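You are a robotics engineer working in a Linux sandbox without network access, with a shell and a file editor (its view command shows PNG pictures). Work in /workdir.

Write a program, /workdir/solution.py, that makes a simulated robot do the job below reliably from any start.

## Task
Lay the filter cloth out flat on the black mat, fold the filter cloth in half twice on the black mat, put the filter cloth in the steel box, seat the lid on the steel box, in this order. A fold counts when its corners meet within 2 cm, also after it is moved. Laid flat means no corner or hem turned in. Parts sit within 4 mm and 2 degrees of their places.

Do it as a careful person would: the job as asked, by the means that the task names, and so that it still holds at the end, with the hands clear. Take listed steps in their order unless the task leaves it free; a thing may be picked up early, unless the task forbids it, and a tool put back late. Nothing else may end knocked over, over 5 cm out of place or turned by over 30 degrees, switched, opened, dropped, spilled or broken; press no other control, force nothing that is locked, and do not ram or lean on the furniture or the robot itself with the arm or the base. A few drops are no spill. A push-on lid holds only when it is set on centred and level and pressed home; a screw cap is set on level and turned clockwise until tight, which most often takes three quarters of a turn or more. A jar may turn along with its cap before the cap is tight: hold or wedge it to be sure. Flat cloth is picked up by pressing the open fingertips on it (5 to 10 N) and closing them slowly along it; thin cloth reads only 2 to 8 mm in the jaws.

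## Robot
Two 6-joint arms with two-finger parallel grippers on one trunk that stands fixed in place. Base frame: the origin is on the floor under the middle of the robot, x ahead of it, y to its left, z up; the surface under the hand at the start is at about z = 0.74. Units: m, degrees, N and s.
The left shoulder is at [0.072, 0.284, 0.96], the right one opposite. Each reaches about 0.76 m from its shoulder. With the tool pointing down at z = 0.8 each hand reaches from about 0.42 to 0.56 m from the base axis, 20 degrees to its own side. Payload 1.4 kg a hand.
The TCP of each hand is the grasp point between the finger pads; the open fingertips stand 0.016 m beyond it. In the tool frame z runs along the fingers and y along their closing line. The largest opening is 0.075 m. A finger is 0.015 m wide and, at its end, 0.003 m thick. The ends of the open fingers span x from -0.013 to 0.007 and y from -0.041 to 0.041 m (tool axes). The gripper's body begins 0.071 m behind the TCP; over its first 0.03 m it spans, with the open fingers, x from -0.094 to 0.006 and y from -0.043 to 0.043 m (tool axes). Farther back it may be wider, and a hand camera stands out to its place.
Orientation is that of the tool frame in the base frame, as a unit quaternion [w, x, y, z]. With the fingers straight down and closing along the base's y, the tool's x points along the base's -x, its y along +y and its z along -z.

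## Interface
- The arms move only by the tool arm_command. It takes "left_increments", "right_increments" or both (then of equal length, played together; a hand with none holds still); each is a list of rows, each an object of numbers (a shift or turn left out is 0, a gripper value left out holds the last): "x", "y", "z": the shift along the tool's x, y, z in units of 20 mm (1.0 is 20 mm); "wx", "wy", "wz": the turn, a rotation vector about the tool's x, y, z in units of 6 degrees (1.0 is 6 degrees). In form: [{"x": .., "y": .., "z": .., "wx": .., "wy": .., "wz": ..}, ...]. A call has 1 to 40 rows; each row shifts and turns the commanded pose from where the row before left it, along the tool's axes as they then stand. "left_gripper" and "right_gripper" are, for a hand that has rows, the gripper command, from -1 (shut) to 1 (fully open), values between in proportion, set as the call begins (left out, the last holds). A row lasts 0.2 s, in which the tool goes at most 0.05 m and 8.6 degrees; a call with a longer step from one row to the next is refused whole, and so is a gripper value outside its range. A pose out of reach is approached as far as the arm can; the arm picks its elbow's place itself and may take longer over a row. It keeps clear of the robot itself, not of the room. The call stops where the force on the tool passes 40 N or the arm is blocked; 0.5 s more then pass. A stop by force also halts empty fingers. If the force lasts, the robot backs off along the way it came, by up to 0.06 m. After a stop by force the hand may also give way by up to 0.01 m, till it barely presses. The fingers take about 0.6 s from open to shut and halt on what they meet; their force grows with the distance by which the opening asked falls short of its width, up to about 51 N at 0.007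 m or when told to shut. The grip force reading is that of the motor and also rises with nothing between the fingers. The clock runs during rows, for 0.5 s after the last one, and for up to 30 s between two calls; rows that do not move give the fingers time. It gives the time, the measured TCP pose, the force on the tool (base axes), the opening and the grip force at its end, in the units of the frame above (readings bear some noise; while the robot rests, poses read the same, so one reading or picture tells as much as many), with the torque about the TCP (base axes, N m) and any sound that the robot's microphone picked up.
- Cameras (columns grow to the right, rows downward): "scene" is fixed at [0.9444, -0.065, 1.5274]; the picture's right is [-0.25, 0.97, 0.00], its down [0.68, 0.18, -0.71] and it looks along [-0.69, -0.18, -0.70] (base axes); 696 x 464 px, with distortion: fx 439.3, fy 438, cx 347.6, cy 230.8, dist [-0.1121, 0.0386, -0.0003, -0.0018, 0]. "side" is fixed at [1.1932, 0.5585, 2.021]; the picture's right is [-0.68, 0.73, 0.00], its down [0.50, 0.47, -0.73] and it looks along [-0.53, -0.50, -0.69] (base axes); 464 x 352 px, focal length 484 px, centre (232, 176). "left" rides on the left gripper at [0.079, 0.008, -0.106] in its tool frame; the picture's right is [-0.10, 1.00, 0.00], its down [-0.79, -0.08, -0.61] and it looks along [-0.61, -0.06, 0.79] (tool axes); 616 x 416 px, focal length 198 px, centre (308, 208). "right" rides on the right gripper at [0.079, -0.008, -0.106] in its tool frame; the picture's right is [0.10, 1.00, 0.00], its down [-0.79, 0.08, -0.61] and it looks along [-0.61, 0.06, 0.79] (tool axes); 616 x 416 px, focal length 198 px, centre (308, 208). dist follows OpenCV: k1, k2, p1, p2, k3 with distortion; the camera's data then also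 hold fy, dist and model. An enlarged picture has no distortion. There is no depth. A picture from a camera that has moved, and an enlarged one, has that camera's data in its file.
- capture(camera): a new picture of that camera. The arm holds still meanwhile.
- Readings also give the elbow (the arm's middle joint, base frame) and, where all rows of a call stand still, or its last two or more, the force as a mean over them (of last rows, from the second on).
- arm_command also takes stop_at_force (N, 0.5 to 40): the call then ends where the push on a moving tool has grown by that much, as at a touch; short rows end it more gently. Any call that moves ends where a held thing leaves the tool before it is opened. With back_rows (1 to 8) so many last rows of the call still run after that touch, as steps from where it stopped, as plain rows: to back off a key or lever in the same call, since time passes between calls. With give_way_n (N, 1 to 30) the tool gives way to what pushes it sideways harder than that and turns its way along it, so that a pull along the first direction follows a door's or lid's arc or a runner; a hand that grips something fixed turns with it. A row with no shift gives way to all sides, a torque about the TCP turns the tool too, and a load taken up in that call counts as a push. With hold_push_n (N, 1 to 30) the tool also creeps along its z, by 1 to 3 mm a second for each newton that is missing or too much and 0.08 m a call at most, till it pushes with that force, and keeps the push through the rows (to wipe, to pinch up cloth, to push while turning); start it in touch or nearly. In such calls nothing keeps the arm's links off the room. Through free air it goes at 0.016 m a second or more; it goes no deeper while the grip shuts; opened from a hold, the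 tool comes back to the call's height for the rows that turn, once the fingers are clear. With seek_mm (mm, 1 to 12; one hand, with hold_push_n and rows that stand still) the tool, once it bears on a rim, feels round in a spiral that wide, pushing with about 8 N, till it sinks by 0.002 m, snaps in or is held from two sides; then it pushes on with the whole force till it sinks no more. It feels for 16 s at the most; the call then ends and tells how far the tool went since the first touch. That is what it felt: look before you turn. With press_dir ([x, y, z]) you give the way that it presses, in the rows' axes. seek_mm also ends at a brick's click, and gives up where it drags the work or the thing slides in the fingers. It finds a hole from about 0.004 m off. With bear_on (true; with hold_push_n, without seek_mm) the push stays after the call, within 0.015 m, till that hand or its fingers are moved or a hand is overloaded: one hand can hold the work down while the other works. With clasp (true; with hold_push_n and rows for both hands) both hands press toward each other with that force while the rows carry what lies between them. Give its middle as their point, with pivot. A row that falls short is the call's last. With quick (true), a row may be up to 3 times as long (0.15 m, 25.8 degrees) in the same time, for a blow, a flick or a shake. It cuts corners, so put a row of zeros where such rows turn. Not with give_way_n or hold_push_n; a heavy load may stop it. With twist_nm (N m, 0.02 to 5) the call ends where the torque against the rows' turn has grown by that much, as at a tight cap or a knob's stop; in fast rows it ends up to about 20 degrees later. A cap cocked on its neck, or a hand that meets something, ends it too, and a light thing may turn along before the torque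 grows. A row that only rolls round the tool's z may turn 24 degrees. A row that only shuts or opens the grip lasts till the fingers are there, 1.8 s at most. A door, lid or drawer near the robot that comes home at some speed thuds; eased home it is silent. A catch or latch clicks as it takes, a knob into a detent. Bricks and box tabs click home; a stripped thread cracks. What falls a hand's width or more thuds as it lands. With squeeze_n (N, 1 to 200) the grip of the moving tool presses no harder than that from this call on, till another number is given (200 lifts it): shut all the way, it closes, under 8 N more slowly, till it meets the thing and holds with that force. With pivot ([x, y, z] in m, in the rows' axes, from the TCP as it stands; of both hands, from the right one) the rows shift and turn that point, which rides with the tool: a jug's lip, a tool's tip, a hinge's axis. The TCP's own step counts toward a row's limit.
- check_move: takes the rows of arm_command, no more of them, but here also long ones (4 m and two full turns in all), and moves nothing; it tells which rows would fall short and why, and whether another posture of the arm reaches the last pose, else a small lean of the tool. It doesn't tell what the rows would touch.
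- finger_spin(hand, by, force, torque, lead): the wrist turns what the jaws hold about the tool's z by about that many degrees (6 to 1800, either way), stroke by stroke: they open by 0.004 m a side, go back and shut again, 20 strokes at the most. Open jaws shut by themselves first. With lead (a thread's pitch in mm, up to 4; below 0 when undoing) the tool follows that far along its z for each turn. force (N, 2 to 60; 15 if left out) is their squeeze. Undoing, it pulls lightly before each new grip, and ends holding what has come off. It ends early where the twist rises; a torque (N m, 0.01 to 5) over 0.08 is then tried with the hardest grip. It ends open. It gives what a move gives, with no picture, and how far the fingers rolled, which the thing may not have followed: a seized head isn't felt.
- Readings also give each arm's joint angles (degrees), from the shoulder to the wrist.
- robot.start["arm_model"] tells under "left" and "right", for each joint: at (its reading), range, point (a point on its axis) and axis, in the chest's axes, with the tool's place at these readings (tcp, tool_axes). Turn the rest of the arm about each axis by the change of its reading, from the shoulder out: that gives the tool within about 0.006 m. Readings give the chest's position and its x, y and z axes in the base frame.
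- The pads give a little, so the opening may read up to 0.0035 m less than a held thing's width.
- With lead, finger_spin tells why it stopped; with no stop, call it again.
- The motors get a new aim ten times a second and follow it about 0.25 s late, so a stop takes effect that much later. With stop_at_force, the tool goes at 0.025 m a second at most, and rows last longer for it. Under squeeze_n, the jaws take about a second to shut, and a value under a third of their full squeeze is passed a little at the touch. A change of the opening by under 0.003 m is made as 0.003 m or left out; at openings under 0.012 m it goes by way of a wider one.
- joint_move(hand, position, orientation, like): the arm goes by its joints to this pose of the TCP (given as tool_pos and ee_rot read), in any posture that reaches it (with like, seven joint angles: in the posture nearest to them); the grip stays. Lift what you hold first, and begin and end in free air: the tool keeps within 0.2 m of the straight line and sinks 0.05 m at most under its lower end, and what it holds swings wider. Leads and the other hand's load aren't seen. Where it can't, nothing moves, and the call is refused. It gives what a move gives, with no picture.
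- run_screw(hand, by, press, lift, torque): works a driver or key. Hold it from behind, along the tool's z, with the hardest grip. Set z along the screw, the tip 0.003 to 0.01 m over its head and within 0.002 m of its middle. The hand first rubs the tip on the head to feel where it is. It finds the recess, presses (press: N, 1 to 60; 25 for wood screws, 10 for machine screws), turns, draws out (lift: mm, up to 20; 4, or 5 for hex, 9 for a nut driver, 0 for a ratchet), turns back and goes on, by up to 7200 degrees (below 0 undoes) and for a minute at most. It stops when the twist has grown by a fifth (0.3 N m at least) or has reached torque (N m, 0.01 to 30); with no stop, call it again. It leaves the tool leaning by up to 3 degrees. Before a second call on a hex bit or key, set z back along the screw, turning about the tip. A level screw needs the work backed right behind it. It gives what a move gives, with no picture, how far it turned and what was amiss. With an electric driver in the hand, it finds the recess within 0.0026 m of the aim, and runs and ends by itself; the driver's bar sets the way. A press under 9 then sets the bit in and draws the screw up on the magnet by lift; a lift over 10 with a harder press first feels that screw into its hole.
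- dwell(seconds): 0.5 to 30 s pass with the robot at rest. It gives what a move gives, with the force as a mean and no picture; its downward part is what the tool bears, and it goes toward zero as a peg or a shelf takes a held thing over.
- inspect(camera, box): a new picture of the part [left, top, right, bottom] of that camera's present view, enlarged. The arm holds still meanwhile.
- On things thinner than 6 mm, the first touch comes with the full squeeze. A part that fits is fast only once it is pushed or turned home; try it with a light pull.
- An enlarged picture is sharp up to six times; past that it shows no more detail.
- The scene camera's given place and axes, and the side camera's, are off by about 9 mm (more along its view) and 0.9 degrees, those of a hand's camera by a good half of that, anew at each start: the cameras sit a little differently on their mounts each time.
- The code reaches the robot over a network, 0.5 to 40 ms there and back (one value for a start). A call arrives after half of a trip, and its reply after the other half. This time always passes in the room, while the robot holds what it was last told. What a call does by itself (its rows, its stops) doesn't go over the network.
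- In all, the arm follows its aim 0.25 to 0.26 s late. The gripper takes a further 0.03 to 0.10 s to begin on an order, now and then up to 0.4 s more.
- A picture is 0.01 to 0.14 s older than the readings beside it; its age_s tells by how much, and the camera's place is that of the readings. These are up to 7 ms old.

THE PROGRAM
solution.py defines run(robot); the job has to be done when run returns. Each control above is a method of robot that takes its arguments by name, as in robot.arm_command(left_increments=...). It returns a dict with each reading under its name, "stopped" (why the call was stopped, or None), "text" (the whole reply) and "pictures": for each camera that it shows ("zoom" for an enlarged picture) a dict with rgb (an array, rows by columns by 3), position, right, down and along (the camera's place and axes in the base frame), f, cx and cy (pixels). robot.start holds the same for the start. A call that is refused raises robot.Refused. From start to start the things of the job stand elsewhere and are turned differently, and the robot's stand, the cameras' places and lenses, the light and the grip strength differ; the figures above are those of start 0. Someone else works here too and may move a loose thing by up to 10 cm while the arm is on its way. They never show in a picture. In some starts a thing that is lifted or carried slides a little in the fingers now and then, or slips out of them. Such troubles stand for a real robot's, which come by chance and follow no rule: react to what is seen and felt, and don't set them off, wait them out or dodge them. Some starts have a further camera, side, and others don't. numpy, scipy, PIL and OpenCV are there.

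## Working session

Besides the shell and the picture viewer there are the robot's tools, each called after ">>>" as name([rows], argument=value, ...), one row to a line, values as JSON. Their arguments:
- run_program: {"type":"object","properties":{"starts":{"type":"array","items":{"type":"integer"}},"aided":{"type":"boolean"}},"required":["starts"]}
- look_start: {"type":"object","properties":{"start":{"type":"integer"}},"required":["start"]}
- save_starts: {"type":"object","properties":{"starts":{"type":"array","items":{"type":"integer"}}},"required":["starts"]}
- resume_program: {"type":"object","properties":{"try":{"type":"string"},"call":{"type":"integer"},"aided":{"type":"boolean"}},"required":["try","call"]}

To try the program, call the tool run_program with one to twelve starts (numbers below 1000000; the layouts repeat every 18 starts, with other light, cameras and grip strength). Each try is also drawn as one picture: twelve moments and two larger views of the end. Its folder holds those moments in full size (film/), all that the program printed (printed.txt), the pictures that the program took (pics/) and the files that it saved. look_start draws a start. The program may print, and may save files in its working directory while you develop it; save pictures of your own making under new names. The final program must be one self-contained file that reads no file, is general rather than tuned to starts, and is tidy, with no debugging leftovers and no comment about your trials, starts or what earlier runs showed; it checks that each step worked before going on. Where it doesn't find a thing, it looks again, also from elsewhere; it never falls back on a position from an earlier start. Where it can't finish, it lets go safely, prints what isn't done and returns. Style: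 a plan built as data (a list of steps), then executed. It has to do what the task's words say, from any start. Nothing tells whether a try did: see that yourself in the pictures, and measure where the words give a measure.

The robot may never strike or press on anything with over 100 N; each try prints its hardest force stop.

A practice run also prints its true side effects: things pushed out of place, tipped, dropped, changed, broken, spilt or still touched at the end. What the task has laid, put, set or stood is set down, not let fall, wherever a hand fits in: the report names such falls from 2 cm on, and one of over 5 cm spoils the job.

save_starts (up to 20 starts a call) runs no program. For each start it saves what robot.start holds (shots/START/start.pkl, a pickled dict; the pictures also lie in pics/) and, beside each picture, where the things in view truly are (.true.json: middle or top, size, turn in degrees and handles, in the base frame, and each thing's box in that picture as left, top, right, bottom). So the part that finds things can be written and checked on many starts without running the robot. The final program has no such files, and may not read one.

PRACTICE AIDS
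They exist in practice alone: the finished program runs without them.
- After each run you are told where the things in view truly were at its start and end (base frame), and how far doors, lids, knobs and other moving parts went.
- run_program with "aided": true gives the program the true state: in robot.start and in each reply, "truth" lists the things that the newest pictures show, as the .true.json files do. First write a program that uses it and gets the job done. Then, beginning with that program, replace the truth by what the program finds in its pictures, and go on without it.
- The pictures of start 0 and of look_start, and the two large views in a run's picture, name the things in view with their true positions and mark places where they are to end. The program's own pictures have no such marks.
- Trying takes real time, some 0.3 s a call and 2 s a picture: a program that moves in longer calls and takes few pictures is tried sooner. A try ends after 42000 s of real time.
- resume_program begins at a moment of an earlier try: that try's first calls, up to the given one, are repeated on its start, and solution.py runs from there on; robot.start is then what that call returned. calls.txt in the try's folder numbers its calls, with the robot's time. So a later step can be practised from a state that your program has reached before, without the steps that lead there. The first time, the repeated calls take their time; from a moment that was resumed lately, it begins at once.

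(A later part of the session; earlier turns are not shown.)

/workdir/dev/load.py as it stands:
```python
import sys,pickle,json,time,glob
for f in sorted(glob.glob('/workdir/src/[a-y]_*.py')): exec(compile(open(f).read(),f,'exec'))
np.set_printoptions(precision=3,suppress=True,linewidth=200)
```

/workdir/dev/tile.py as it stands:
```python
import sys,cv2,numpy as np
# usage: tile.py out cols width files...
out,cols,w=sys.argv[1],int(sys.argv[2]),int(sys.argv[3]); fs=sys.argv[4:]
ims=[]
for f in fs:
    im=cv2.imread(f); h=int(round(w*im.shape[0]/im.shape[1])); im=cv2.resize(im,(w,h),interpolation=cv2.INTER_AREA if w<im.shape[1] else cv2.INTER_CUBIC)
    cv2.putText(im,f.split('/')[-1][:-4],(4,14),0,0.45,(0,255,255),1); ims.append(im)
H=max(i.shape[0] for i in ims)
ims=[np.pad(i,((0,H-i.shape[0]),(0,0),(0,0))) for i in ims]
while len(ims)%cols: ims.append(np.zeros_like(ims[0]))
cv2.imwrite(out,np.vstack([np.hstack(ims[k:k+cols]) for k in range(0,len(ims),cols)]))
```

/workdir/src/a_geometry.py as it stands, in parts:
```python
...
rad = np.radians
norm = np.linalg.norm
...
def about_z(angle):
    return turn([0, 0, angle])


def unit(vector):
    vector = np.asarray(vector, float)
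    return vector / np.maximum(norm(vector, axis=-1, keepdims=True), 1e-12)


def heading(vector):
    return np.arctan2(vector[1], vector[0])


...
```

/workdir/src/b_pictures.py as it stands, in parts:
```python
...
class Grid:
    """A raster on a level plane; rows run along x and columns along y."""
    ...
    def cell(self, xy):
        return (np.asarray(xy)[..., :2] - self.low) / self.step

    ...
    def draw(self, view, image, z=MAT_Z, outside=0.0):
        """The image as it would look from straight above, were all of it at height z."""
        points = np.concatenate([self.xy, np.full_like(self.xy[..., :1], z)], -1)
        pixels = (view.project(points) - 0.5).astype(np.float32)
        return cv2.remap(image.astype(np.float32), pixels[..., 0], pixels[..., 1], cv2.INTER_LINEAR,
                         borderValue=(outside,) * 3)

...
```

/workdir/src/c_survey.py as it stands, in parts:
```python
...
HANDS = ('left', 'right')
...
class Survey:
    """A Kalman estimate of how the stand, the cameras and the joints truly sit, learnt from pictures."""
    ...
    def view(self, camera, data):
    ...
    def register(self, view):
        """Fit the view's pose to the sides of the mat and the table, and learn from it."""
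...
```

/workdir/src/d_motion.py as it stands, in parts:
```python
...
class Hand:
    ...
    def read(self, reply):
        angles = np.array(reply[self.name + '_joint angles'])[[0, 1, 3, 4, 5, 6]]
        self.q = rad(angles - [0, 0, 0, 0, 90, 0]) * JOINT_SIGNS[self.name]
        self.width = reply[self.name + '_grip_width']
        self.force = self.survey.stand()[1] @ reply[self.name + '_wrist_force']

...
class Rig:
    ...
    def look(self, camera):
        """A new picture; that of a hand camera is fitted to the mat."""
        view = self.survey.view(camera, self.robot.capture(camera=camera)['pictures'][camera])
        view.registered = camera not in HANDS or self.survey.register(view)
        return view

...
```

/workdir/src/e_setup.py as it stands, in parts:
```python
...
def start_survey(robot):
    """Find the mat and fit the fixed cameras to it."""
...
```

```bash
cd /workdir; ls runs/005_start5 runs/005_start5/pics; cat runs/005_start5/printed.txt; cat runs/005_start8/printed.txt; python3 dev/tile.py dev/t.png 4 460 runs/005_start5/pics/*zoom*.png
```

```text
runs/005_start5:
calls.txt
film
film.png
log.pkl
pics
printed.txt
solution.py

runs/005_start5/pics:
000_left.json
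000_left.png
000_right.json
000_right.png
000_scene.json
000_scene.png
000_side.json
000_side.png
002_left.json
002_left.png
003_right.json
003_right.png
006_left.json
006_left.png
007_right.json
007_right.png
009_left.json
009_left.png
010_right.json
010_right.png
013_left.json
013_left.png
014_right.json
014_right.png
016_scene.json
016_scene.png
022_left.json
022_left.png
023_zoom.json
023_zoom.png
027_left.json
027_left.png
028_zoom.json
028_zoom.png
029_scene.json
029_scene.png
033_left.json
033_left.png
034_zoom.json
034_zoom.png
038_left.json
038_left.png
039_zoom.json
039_zoom.png
040_scene.json
040_scene.png
044_left.json
044_left.png
045_zoom.json
045_zoom.png
049_left.json
049_left.png
050_zoom.json
050_zoom.png
054_scene.json
054_scene.png
055_zoom.json
055_zoom.png
056_side.json
056_side.png
057_zoom.json
057_zoom.png
058_right.json
058_right.png
059_scene.json
059_scene.png
063_scene.json
063_scene.png
064_zoom.json
064_zoom.png
065_side.json
065_side.png
066_zoom.json
066_zoom.png
067_right.json
067_right.png
068_scene.json
068_scene.png
left [True, True, True, True] True
right [True, True, True, True] True
[18 20.5s] press left tip [-22.9 167.2 743.6] err [-1.5  1.5 -0.4] F [-6.2  1.8  6.6] w 0.0255
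[21 26.8s] shut left tip [-22.4 166.5 743.4] err [-0.9  0.8 -0.6] F [-7.9  2.   8.7] w 0.0
[22 28.0s] lift left tip [-23.3 164.3 764.2] err [-1.8 -1.3 -7.8] F [ 1.   0.2 -3.3] w 0.0
[28 31.2s] press left tip [-23.  171.6 742.8] err [-0.9  1.2 -1.2] F [-8.1  3.   6.9] w 0.035
[31 37.6s] shut left tip [-21.7 170.9 743.4] err [ 0.4  0.5 -0.6] F [-8.1  1.6  7.6] w 0.0
[32 38.7s] lift left tip [-21.2 171.8 767.6] err [ 0.9  1.4 -4.4] F [-0.2 -0.4 -2.9] w 0.0
[38 42.0s] press left tip [-26.9 179.2 743. ] err [-1.5  1.  -1. ] F [ 1.  -0.7  9.5] w 0.0445
[41 45.4s] shut left tip [-26.7 179.5 742.6] err [-1.3  1.3 -1.4] F [ 4.  -1.4 10.6] w 0.0023
[42 46.5s] lift left tip [-26.5 178.9 767.6] err [-1.1  0.7 -4.4] F [-0.9 -0.1 -3.4] w 0.0023
[46 55.0s] laid left tip [-55.5 251.8 761.4] err [-5.5  1.8 -0.6] F [-0.  -0.9  2.1] w 0.0021
[52 55.0s] [[-0.011, -0.056, 0.745], [-0.049, -0.028, 0.75], [-0.049, 0.238, 0.752], [-0.095, -0.008, 0.743]]
[54 64.9s] laid left tip [-123.6  249.5  760.9] err [-3.6 -0.5 -1.1] F [ 0.7 -0.8  2.3] w 0.0021
[60 64.9s] [[0.096, -0.073, 0.743], [-0.001, 0.006, 0.757], [-0.117, 0.238, 0.752], [-0.029, -0.001, 0.743]]
left [True, True, True, True] True
right [True, True, True, True] True
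[18 19.9s] press left tip [-10.2 187.8 744.4] err [-2.1  0.7  0.4] F [-8.5  2.   7.3] w 0.0255
[21 26.3s] shut left tip [ -8.5 186.2 744.3] err [-0.5 -1.   0.3] F [-6.5  2.5  8.2] w 0.0008
[22 27.4s] !! ['stopped in row 3 (left hand): the held thing left the tool; the commanded pose is now the measured one']
[22 27.4s] lift left tip [ -8.7 188.1 768.4] err [0. 0. 0.] F [ 0.1 -0.3 -1.7] w 0.0004
[28 30.8s] press left tip [-10.6 192.9 744.7] err [-1.7  1.1  0.7] F [-7.5  0.8  6.4] w 0.0353
[31 37.2s] shut left tip [-11.  193.8 744.4] err [-2.   2.1  0.4] F [-4.9 -0.2  6.7] w 0.0004
[32 38.4s] !! ['stopped in row 3 (left hand): the held thing left the tool; the commanded pose is now the measured one']
[32 38.4s] lift left tip [-10.6 190.3 769.8] err [0. 0. 0.] F [-1.4  0.4 -2.6] w 0.0
[38 41.7s] press left tip [-13.  197.3 744.2] err [-0.4 -1.1  0.2] F [-8.9  1.4  8.5] w 0.0445
[41 45.3s] shut left tip [-11.  196.7 744.4] err [ 1.6 -1.8  0.4] F [-4.5  1.7  7.9] w 0.0
[42 46.6s] !! ['stopped in row 3 (left hand): the held thing left the tool; the commanded pose is now the measured one']
[42 46.6s] lift left tip [-12.7 198.7 770.6] err [0. 0. 0.] F [-0.4 -0.3 -2.9] w 0.0
```

View /workdir/dev/t.png

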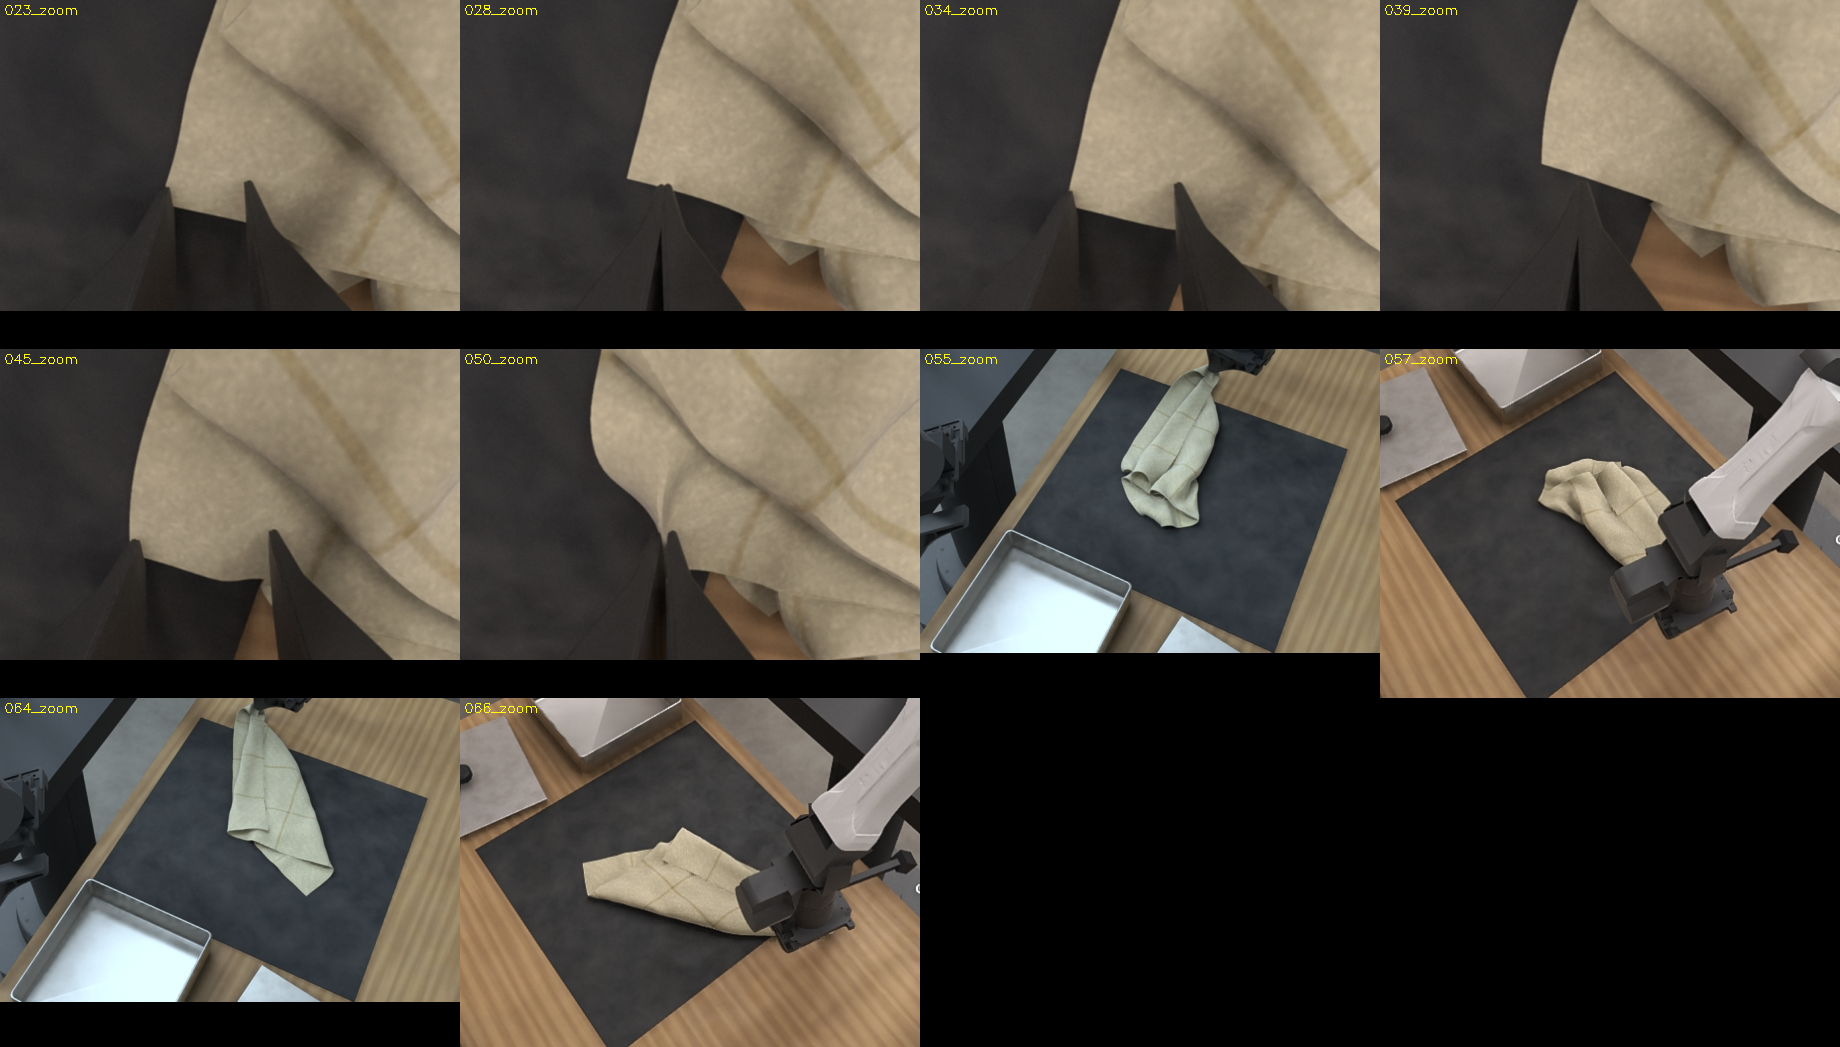

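```bash
cd /workdir; for s in 2 6 15 16; do cat runs/005_start$s/printed.txt | cut -c1-150; done; python3 dev/tile.py dev/t.png 6 320 runs/005_start{8,2,6}/pics/*zoom*.png;  python3 dev/tile.py dev/t2.png 6 320 runs/005_start{15,16}/pics/*zoom*.png
```

```text
left [True, True, True, True] True
right [True, True, True, True] True
[18 20.2s] press left tip [-69.5 228.8 743.3] err [-0.3 -1.  -0.7] F [-7.9  2.2  7.4] w 0.0252
[21 22.6s] shut left tip [-68.6 228.3 743.7] err [ 0.6 -1.4 -0.3] F [-6.5  1.9  8.6] w 0.0016
[22 23.7s] lift left tip [-70.8 230.2 768.1] err [-1.6  0.4 -3.9] F [-0.3 -0.7 -4. ] w 0.0016
[26 32.8s] laid left tip [-51.9 252.2 762.2] err [-1.9  2.2  0.2] F [ 1.6 -1.4  1.2] w 0.0016
[32 32.8s] [[-0.038, -0.066, 0.743], [-0.109, -0.044, 0.767], [-0.064, 0.238, 0.755], [-0.139, 0.009, 0.744]]
[34 42.6s] laid left tip [-121.1  251.4  762.9] err [-1.1  1.4  0.9] F [ 0.5 -0.4  2.5] w 0.0016
[40 42.6s] [[0.15, -0.032, 0.744], [-0.053, -0.018, 0.743], [-0.134, 0.238, 0.759], [-0.032, 0.024, 0.743]]
left [True, True, True, True] True
right [True, True, True, True] True
[18 20.0s] press left tip [-62.5 154.6 741.4] err [-5.2  4.4 -2.6] F [-5.7  2.8  6.5] w 0.025
[21 26.4s] shut left tip [-61.8 152.8 741.3] err [-4.5  2.6 -2.7] F [-5.8  0.9  7.7] w 0.0
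[22 27.5s] lift left tip [-56.9 149.2 771.4] err [ 0.4 -1.  -0.6] F [-0.1  1.4 -2.3] w 0.0
[28 30.9s] press left tip [-57.1 156.3 743.8] err [ 0.9  1.2 -0.2] F [-2.6 -1.4  0.9] w 0.035
[31 33.8s] shut left tip [-55.5 156.7 743.5] err [ 2.5  1.5 -0.5] F [-2.7  0.4  0.1] w 0.0
[32 35.0s] lift left tip [-57.4 153.6 769.9] err [ 0.7 -1.6 -2.1] F [ 0.   1.  -3.9] w 0.0
[38 39.0s] press left tip [-62.4 162.3 741.6] err [-3.5  2.2 -2.4] F [-5.5  0.1  6.2] w 0.0443
[41 42.4s] shut left tip [-63.3 163.4 741.5] err [-4.5  3.3 -2.5] F [-3.4  0.5  5.1] w 0.0022
[42 43.5s] lift left tip [-59.8 160.4 772.6] err [-1.   0.3  0.6] F [ 0.1  0.4 -3. ] w 0.0022
[46 52.6s] laid left tip [-53.8 251.  759.4] err [-3.8  1.  -2.6] F [ 0.5 -1.2  1.7] w 0.0022
[52 52.6s] [[0.002, -0.072, 0.743], [-0.034, -0.026, 0.749], [-0.043, 0.238, 0.751], [-0.119, 0.009, 0.743]]
[54 62.6s] laid left tip [-125.5  251.2  760.2] err [-5.5  1.2 -1.8] F [-0.3  0.   2.7] w 0.0022
[60 62.6s] [[0.095, -0.082, 0.743], [0.053, 0.046, 0.763], [-0.113, 0.238, 0.754], [-0.076, 0.013, 0.743]]
left [True, True, True, True] True
right [True, True, True, True] True
[18 20.7s] press left tip [-76.8 233.1 739.6] err [-2.4  1.7 -4.4] F [-6.9  1.6  6.2] w 0.0253
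[21 27.1s] shut left tip [-76.4 233.5 740. ] err [-2.   2.1 -4. ] F [-4.9  0.4  6.6] w 0.0
[22 28.4s] lift left tip [-73.1 229.5 771.4] err [ 1.3 -1.8 -0.6] F [ 1.1  0.1 -3.6] w 0.0
[28 31.9s] press left tip [-77.5 231.8 739.9] err [-2.   0.4 -4.1] F [-5.2  2.5  6.3] w 0.035
[31 34.7s] shut left tip [-76.8 231.6 740.1] err [-1.3  0.2 -3.9] F [-4.7  2.7  7.4] w 0.002
[32 35.8s] lift left tip [-73.1 230.5 771.1] err [ 2.4 -0.8 -0.9] F [ 0.5  0.1 -2.6] w 0.002
[36 45.0s] laid left tip [-54.6 250.7 760.2] err [-4.6  0.7 -1.8] F [ 1.3 -0.4  1.7] w 0.002
[42 45.0s] [[0.023, -0.066, 0.744], [-0.125, -0.004, 0.743], [-0.051, 0.237, 0.757], [-0.086, 0.057, 0.743]]
[44 55.0s] laid left tip [-122.4  251.4  761.1] err [-2.4  1.4 -0.9] F [ 0.5 -0.3  1.3] w 0.002
[50 55.0s] [[0.082, -0.048, 0.743], [-0.062, 0.005, 0.743], [-0.123, 0.238, 0.758], [-0.053, 0.032, 0.743]]
left [True, True, True, True] True
right [True, True, True, True] True
[18 20.2s] press left tip [-51.4 228.6 744.1] err [-3.   2.1  0.1] F [-5.3  0.5  8.1] w 0.0253
[21 26.6s] shut left tip [-49.1 226.9 744.1] err [-0.7  0.4  0.1] F [-7.5  3.   8.7] w 0.0
[22 27.7s] lift left tip [-48.7 227.2 768.2] err [-0.2  0.8 -3.8] F [ 0.6  0.4 -3.1] w 0.0
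[28 31.1s] press left tip [-49.3 227.9 743.8] err [-2.2  0.1 -0.2] F [-9.6  1.9  8.7] w 0.0349
[31 37.4s] shut left tip [-48.4 227.  744.2] err [-1.3 -0.8  0.2] F [-5.5  0.6  7.6] w 0.0
[32 39.0s] !! ['stopped in row 3 (left hand): the held thing left the tool; the commanded pose is now the measured one']
[32 39.0s] lift left tip [-47.7 226.1 765.7] err [0. 0. 0.] F [ 0.3  0.1 -0.4] w 0.0
[38 42.4s] press left tip [-47.5 230.3 744.2] err [-1.7  1.3  0.2] F [-9.2  1.5  7.3] w 0.045
[41 45.5s] shut left tip [-45.8 230.3 744. ] err [-0.   1.3  0. ] F [-2.9  0.3  8.2] w 0.0022
[42 46.6s] lift left tip [-46.7 228.6 766.3] err [-0.9 -0.3 -5.7] F [-1.3 -0.  -3.2] w 0.0022
[46 56.2s] laid left tip [-55.3 251.5 760.4] err [-5.3  1.5 -1.6] F [ 0.  -0.6  1.8] w 0.0022
[52 56.2s] [[-0.016, -0.131, 0.743], [-0.141, 0.01, 0.743], [-0.047, 0.233, 0.751], [-0.111, 0.038, 0.743]]
[54 66.2s] laid left tip [-125.8  251.9  761.3] err [-5.8  1.9 -0.7] F [-1.1 -0.6  1.5] w 0.0022
[60 66.2s] [[0.07, -0.091, 0.743], [-0.081, -0.002, 0.743], [-0.114, 0.235, 0.753], [-0.032, 0.021, 0.743]]
```

View /workdir/dev/t.png

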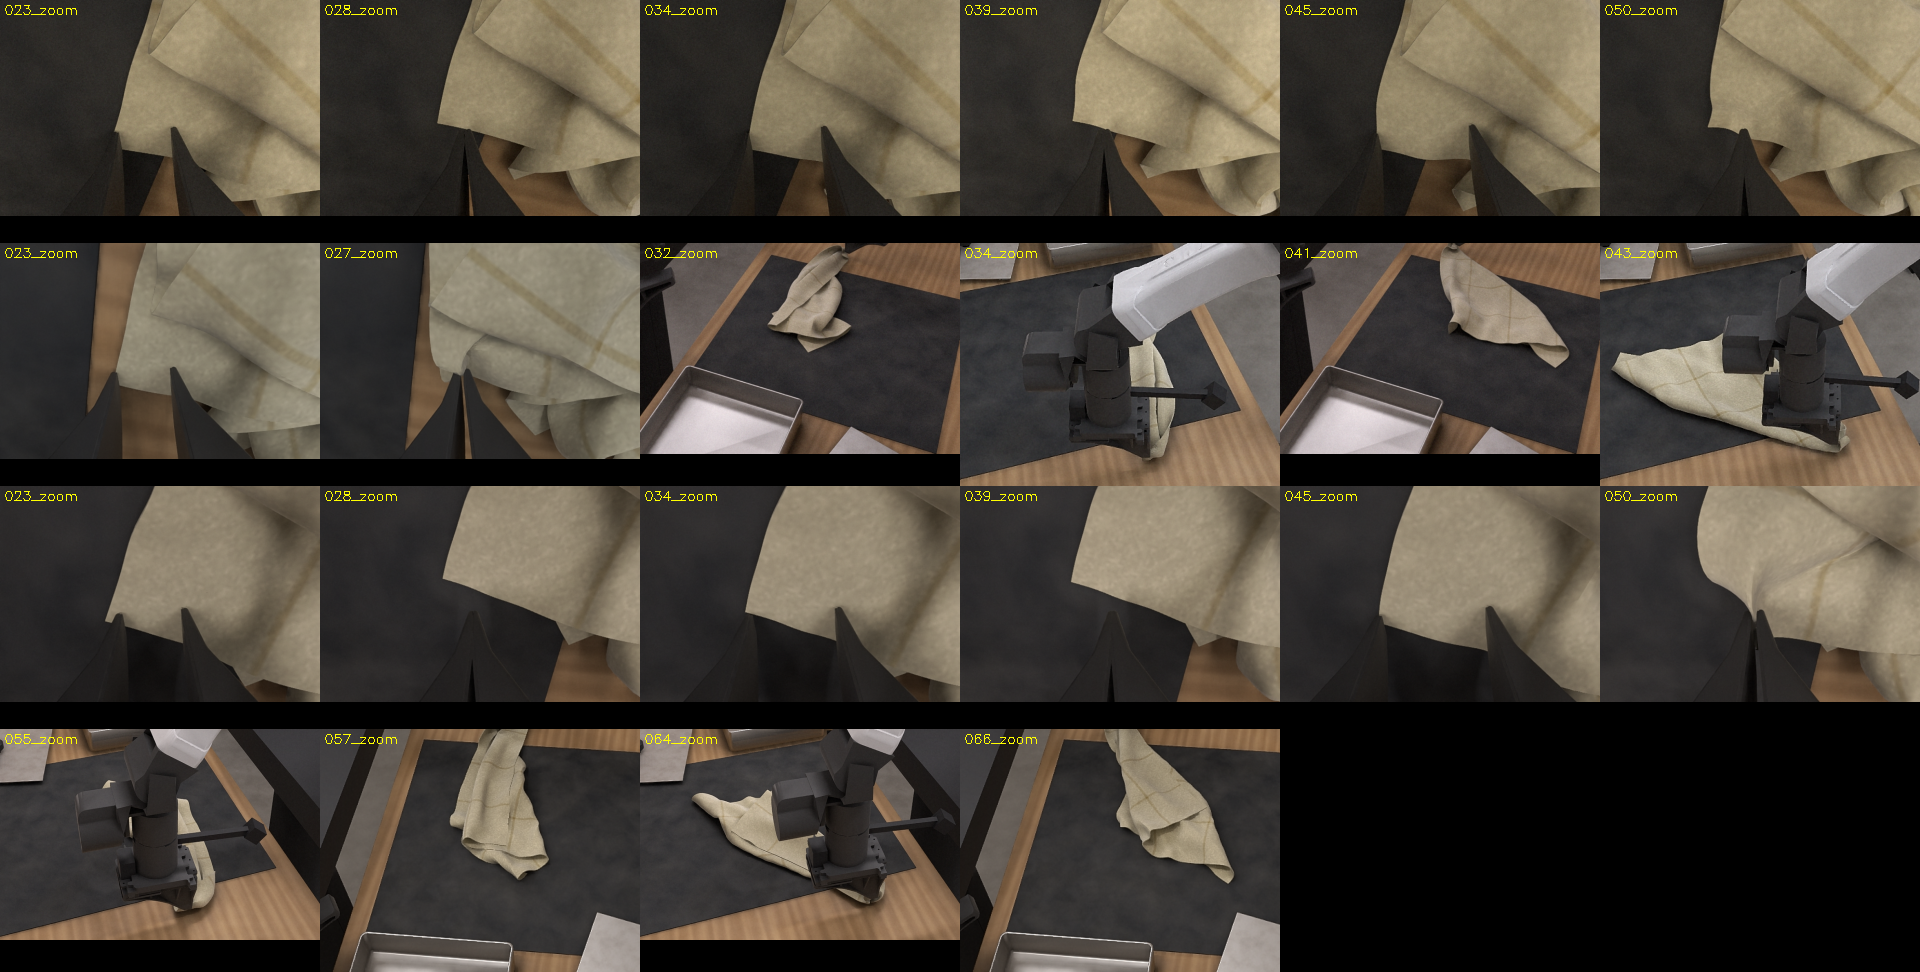

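View /workdir/dev/t2.png

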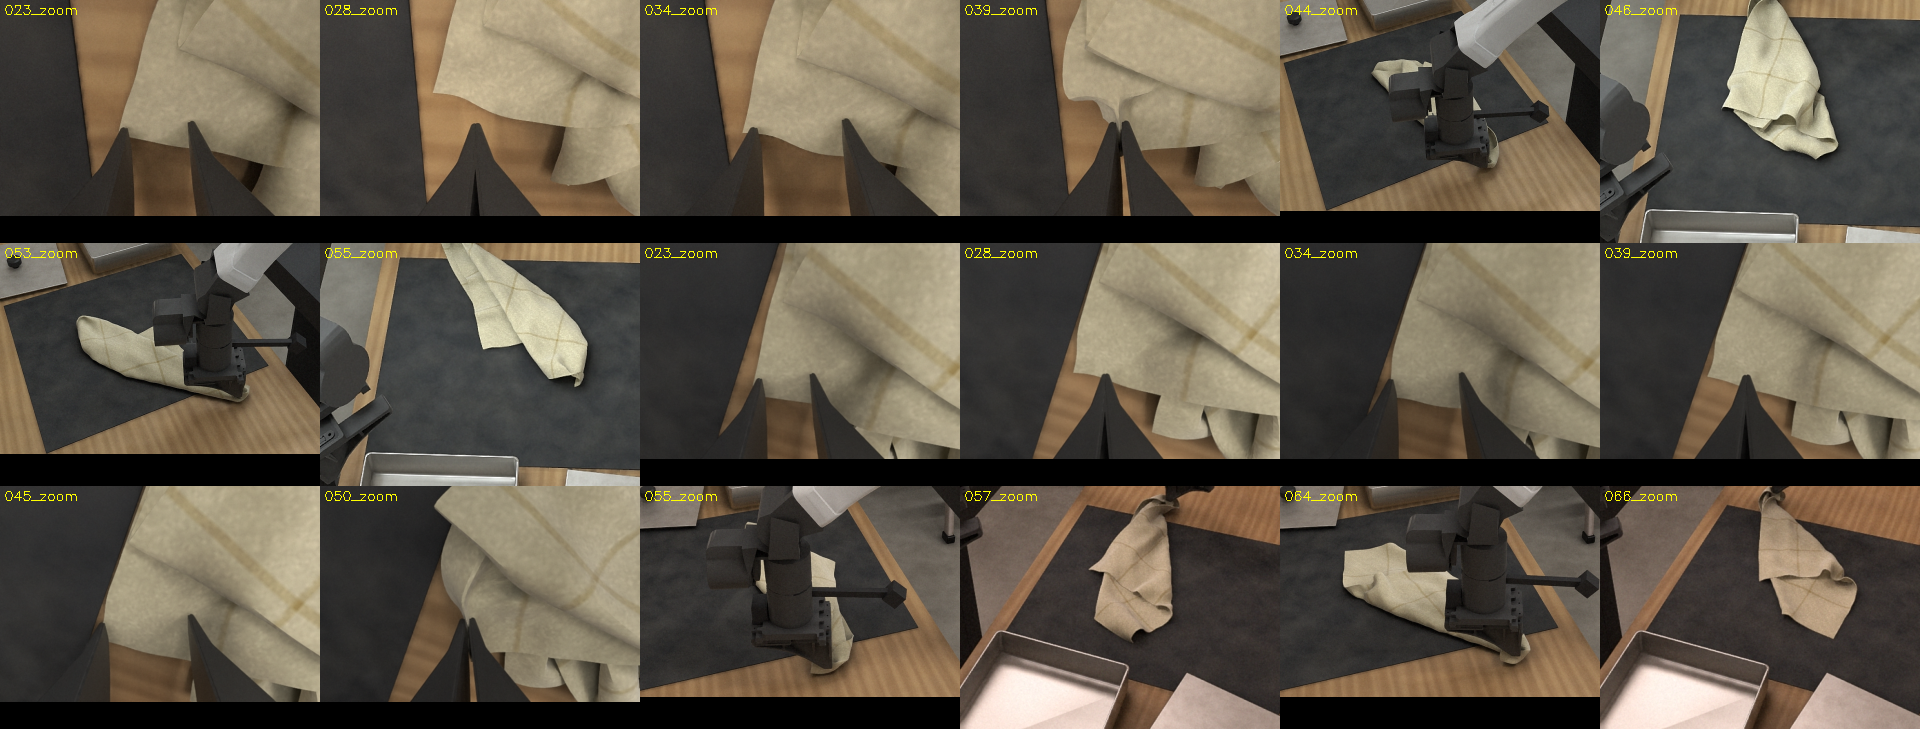

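```bash
cd /workdir; cat > dev/an13.py <<'E'
exec(open('/workdir/dev/load.py').read())
for s in range(18):
    T=json.load(open(glob.glob(f'/workdir/shots/{s}/pics/000_scene.true.json')[0]))
    things=T if isinstance(T,list) else T.get('things',T)
    c=next((t for t in things if t['name']=='filter cloth'),None); m=next(t for t in things if t['name']=='black mat')
    if s==1: print(things)
    if c is None: print(s,None); continue
    R=about_z(rad(m['yaw']+90)); f=lambda p:(np.array(p)-[m['top'][0],m['top'][1],0])@R
    C=f(c['own_corners']); ce=f(c['centre'])
    a=heading(C[2]-C[0]); 
    print(s,'cen',ce,'ang',round(np.degrees(a)),((C-[ce[0],ce[1],.74])@about_z(a)*1000).round().astype(int).tolist(),c.get('lies_open'))
E
ls shots/1 shots/1/pics; python3 dev/an13.py
```

```text
shots/1:
pics
start.pkl

shots/1/pics:
000_left.json
000_left.png
000_left.true.json
000_right.json
000_right.png
000_right.true.json
000_scene.json
000_scene.png
000_scene.true.json
000_side.json
000_side.png
000_side.true.json
0 cen [-0.042  0.321  0.759] ang -102 [[-90, 45, 2], [72, 55, 6], [110, 45, 1], [-33, -134, 1]] 0.28
[{'name': 'filter cloth', 'centre': [0.336, 0.196, 0.759], 'corners': [[0.354, 0.059, 0.743], [0.436, 0.235, 0.744], [0.277, 0.264, 0.764], [0.212, 0.218, 0.752]], 'top_z': 0.804, 'own_corners': [[0.384, 0.274, 0.742], [0.355, 0.116, 0.743], [0.354, 0.059, 0.743], [0.232, 0.208, 0.741]], 'lies_open': 0.28, 'box': [292, 297, 400, 366]}, {'name': 'black mat', 'top': [0.43, -0.07, 0.742], 'size': [0.4, 0.43], 'yaw': -90.0}, {'name': 'cloth box', 'top': [0.33, -0.387, 0.744], 'size': [0.2, 0.2], 'yaw': -90.0}, {'name': 'steel lid', 'centre': [0.659, -0.388, 0.757], 'size': [0.21, 0.21, 0.034], 'yaw': -176.0, 'tilt': 0, 'foot_top_z': [0.74, 0.774], 'box': [261, 169, 348, 209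]}, {'name': 'steel box', 'centre': [0.33, -0.387, 0.765], 'size': [0.206, 0.206, 0.05], 'yaw': -90.0, 'tilt': 0, 'foot_top_z': [0.74, 0.79], 'box': [367, 176, 449, 232]}]
1 cen [-0.094  0.266  0.759] ang -98 [[-84, 37, 2], [77, 30, 3], [133, 37, 3], [2, -105, 1]] 0.28
2 cen [-0.097  0.325  0.755] ang -90 [[-77, 33, 3], [41, 72, 1], [113, 33, 1], [-22, -125, 1]] 0.27
3 cen [-0.104  0.29   0.758] ang -96 [[-84, 35, 3], [59, 72, 2], [124, 35, 3], [3, -52, 4]] 0.27
4 cen [-0.104  0.294  0.759] ang -94 [[-79, 38, 2], [68, 55, 9], [113, 38, 3], [-23, -71, 1]] 0.27
5 cen [-0.052  0.265  0.755] ang -86 [[-72, 28, 2], [40, 63, 1], [119, 28, 3], [-45, -138, 1]] 0.29
6 cen [-0.077  0.259  0.758] ang -100 [[-84, 45, 3], [45, 67, 3], [121, 45, 3], [-49, -100, 1]] 0.29
7 cen [-0.087  0.337  0.756] ang -79 [[-85, 38, 2], [40, 72, 1], [127, 38, 1], [-37, -133, 1]] 0.3
8 cen [-0.047  0.282  0.757] ang -88 [[-82, 43, 2], [54, 74, 4], [113, 43, 3], [-20, -93, 1]] 0.28
9 cen [-0.085  0.232  0.756] ang -65 [[-102, 46, 2], [30, 46, 42], [135, 46, 3], [39, -90, 3]] 0.33
10 cen [-0.117  0.297  0.757] ang -81 [[-86, 42, 3], [60, 64, 1], [126, 42, 3], [5, -117, 1]] 0.27
11 cen [-0.061  0.251  0.762] ang -96 [[-68, 33, 1], [73, 31, 3], [116, 33, 3], [-48, -52, 1]] 0.23
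12 cen [-0.059  0.233  0.758] ang -61 [[-100, 45, 4], [57, 71, 13], [93, 45, 11], [17, -78, 3]] 0.28
13 cen [-0.051  0.272  0.758] ang -89 [[-87, 36, 3], [56, 72, 1], [120, 36, 3], [-21, -75, 1]] 0.25
14 cen [-0.128  0.365  0.757] ang -87 [[-92, 51, 3], [60, 72, 19], [106, 51, 1], [-8, -99, 1]] 0.29
15 cen [-0.088  0.334  0.757] ang -95 [[-71, 25, 2], [45, 72, 1], [119, 25, 1], [-29, -59, 1]] 0.22
16 cen [-0.096  0.319  0.758] ang -84 [[-104, 45, 3], [56, 72, 21], [114, 45, 1], [37, -81, 1]] 0.29
17 cen [-0.081  0.274  0.757] ang -64 [[-74, 27, 3], [45, 65, 1], [128, 27, 3], [-51, -135, 1]] 0.29
```

```bash
cd /workdir; cat > dev/an14.py <<'E'
exec(open('/workdir/dev/load.py').read())
class R: pass
ims=[]
for s in range(18):
    r=R(); r.start=pickle.load(open(f'/workdir/shots/{s}/start.pkl','rb'))
    sv,fixed=start_survey(r)
    things=json.load(open(f'/workdir/shots/{s}/pics/000_scene.true.json'))
    c=next((t for t in things if t['name']=='filter cloth'),None); m=next(t for t in things if t['name']=='black mat')
    Rz=about_z(rad(m['yaw']+90)); f=lambda p:(np.array(p)-[m['top'][0],m['top'][1],0])@Rz
    C=f(c['own_corners']); ce=f(c['centre'])
    vs=[sv.view(k,r.start['pictures'][k]) for k in fixed]
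    v=max(vs,key=lambda v:v.focal[0]/norm(v.place-ce)*abs(unit(v.place-ce)[2])**.5)
    g=Grid(ce[:2]-.17,ce[:2]+.17,.001); im=np.ascontiguousarray(g.draw(v,v.rgb,.746).astype(np.uint8)[:340,:340,::-1])
    for i,p in enumerate(C):
        cc=g.cell(p)[::-1].astype(int); cv2.circle(im,tuple(cc),4,(0,0,255),1); cv2.putText(im,str(i),tuple(cc+5),0,.4,(0,0,255))
    im=np.ascontiguousarray(im); cv2.putText(im,f'{s} {v.camera}',(4,14),0,.5,(0,255,255)); ims.append(im)
cv2.imwrite('/workdir/dev/t.png',np.vstack([np.hstack(ims[k:k+6]) for k in (0,6,12)]))
E
python3 dev/an14.py
```

```text
Traceback (most recent call last):
  File "/workdir/dev/an14.py", line 8, in <module>
    c=next((t for t in things if t['name']=='filter cloth'),None); m=next(t for t in things if t['name']=='black mat')
  File "/workdir/dev/an14.py", line 8, in <genexpr>
    c=next((t for t in things if t['name']=='filter cloth'),None); m=next(t for t in things if t['name']=='black mat')
                                 ~^^^^^^^^
TypeError: string indices must be integers, not 'str'
```

View /workdir/dev/t.png

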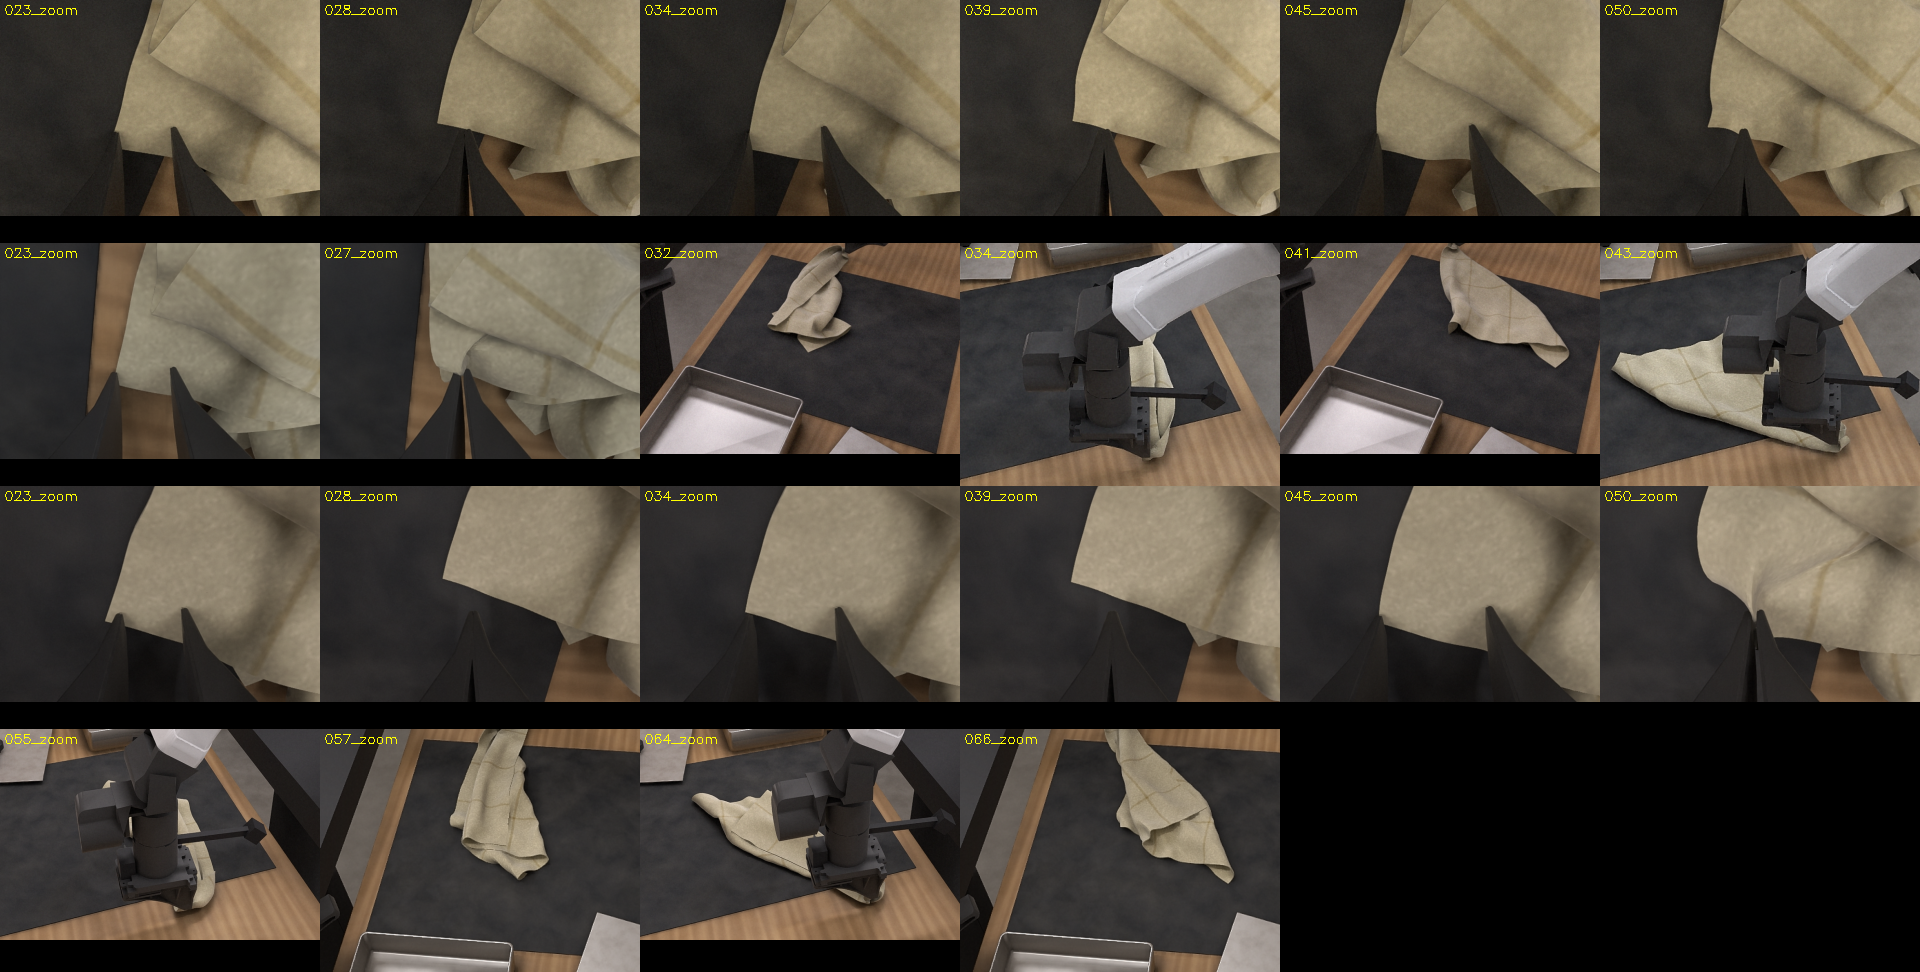

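```bash
cd /workdir; sed -i "s#000_scene.true.json'))#000_scene.true.json'))['things']#" dev/an14.py; python3 dev/an14.py && echo ok
```

```text
ok
```

View /workdir/dev/t.png

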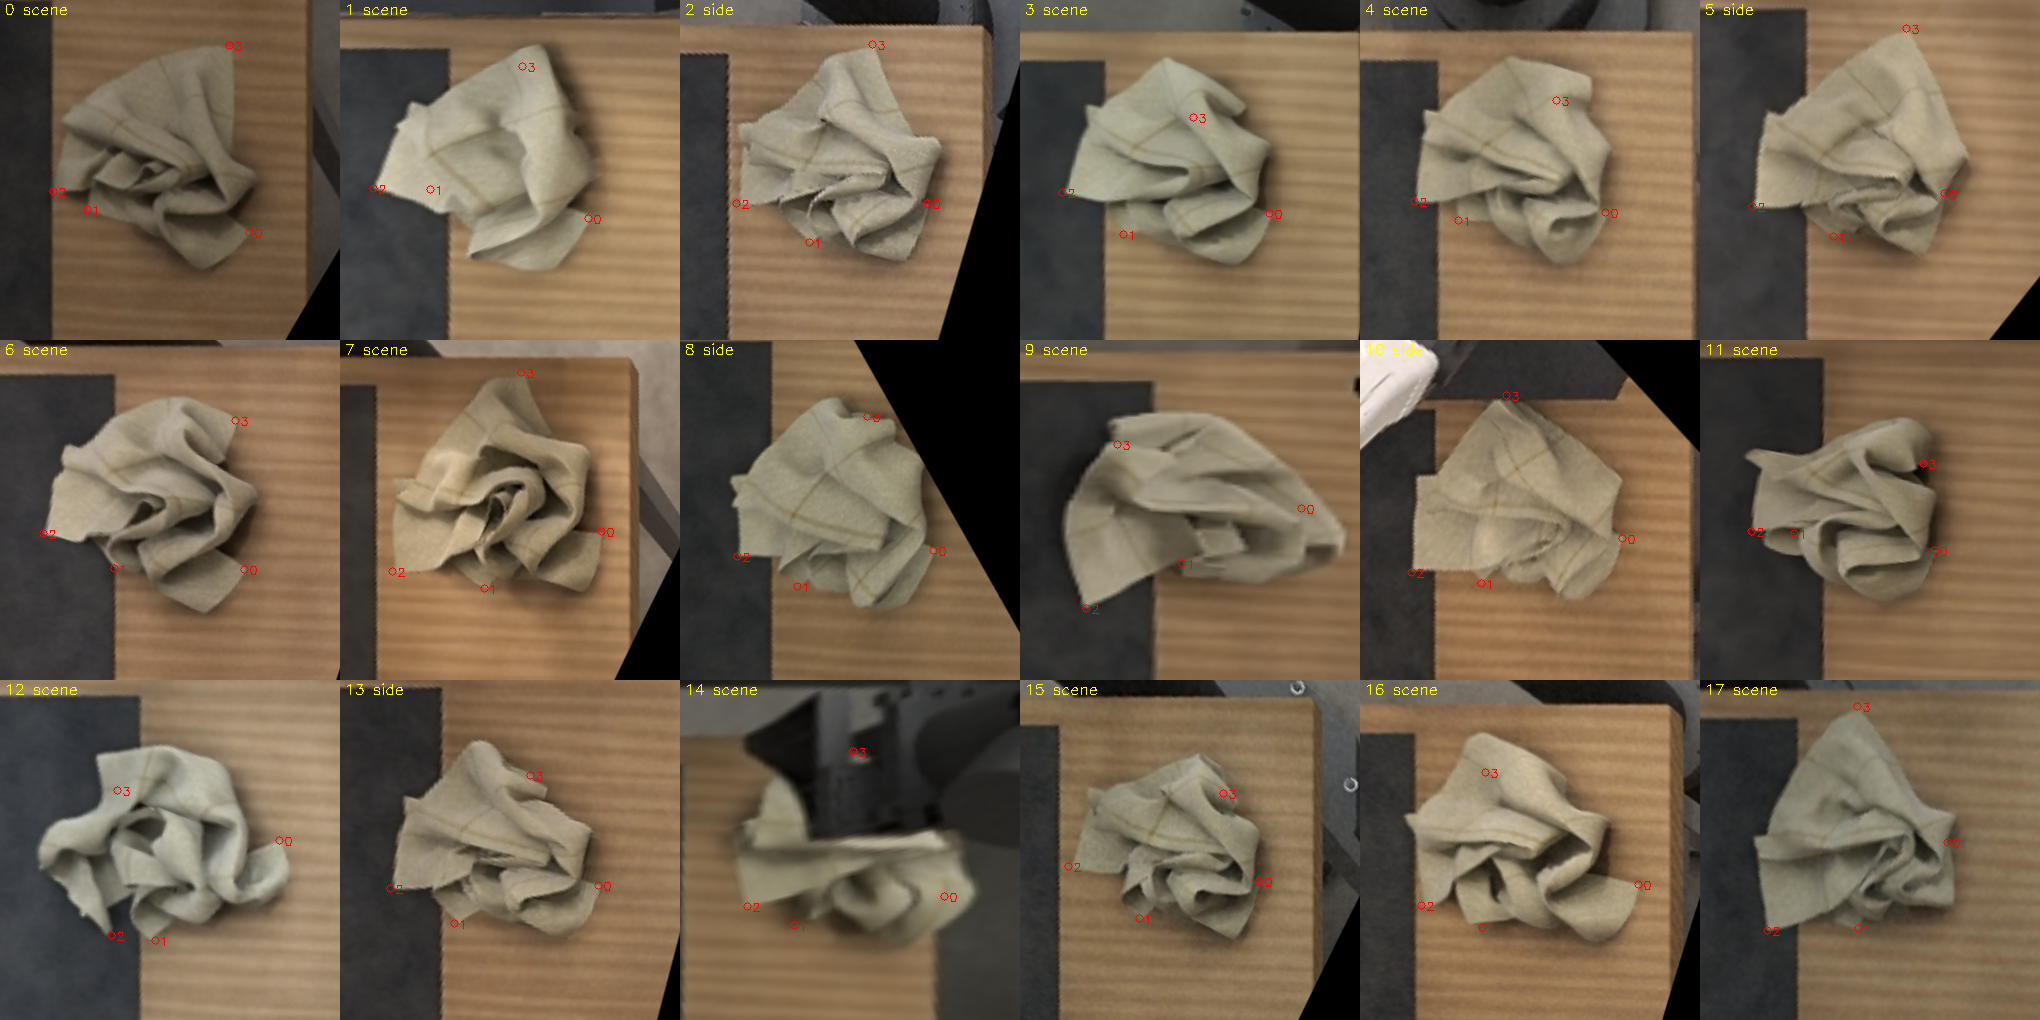

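```bash
cd /workdir; cat >> dev/load.py <<'E'
class Log:
    """views of a logged run"""
    def __init__(s,name):
        s.D=pickle.load(open(f'/workdir/runs/{name}/log.pkl','rb')); s.log=s.D['log']; s.by={e['n']:e for e in s.log}
    def survey(s,n):
        k=min(k for k in s.D['states'] if k>=n); sv=Survey.__new__(Survey); sv.__dict__.update(pickle.loads(s.D['states'][k]['survey'])); return sv
    def pics(s): return [(e['n'],e['name'],e['args']['camera']) for e in s.log if e['name'] in('capture','inspect')]
    def view(s,n,register=True):
        e=s.by[n]; cam=e['args']['camera']; p=dict(next(iter(e['reply']['pictures'].values())))
        p['rgb']=cv2.imdecode(np.frombuffer(p['rgb'],np.uint8),1)[:,:,::-1]
        sv=s.survey(n); v=sv.view(cam,p)
        if cam in HANDS and register:
            if e['name']=='capture': v.registered=sv.register(v)
            else:
                m=max(k for k,nm,c in s.pics() if k<n and nm=='capture' and c==cam); w=s.view(m); v.place,v.axes=w.place,w.axes
        return v
    def truth(s,n,name='filter cloth'):
        T=s.by[n]['reply'].get('truth') or []; return next((t for t in T if t['name']==name),None)
    def to_mat(s,p):
        m=s.D['extra']['mat'] if s.D.get('extra') else next(t for t in s.D['start']['truth'] if t['name']=='black mat')
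        return (np.array(p,float)-[m['top'][0],m['top'][1],0])@about_z(rad(m['yaw']+90))
def sheet(ims,cols,out='/workdir/dev/t.png',w=None):
    if w: ims=[cv2.resize(i,(w,int(round(w*i.shape[0]/i.shape[1]))),interpolation=cv2.INTER_AREA) for i in ims]
    H=max(i.shape[0] for i in ims); W=max(i.shape[1] for i in ims)
    ims=[np.pad(i,((0,H-i.shape[0]),(0,W-i.shape[1]),(0,0))) for i in ims]
    while len(ims)%cols: ims.append(np.zeros_like(ims[0]))
    cv2.imwrite(out,np.vstack([np.hstack(ims[k:k+cols]) for k in range(0,len(ims),cols)])[:,:,::-1])
E
cat > dev/an15.py <<'E'
exec(open('/workdir/dev/load.py').read())
ims=[]
for run,ns in (('005_start5',(13,45,64,66)),('005_start15',(13,34,53,55)),('005_start16',(9,45,64,66))):
    G=Log(run); P=G.pics()
    idx={int(f.split('/')[-1][:3]):i for i,f in enumerate(sorted(f for f in glob.glob(f'/workdir/runs/{run}/pics/*.png') if '/000_' not in f))}
    for n in ns:
        v=G.view(P[idx[n]][0]); 
        l=np.log(cv2.GaussianBlur(v.rgb.astype(np.float32),(0,0),1.6)+4); t=l[...,:2]-l[...,1:]-v.white
        f=t[...,1]-1.47*t[...,0]
        ims+= [v.rgb, cv2.applyColorMap(np.uint8(np.clip((f+.05)/.2,0,1)*255),cv2.COLORMAP_JET)[:,:,::-1]]
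sheet(ims,6,w=330)
E
python3 dev/an15.py && echo ok
```

```text
ok
```

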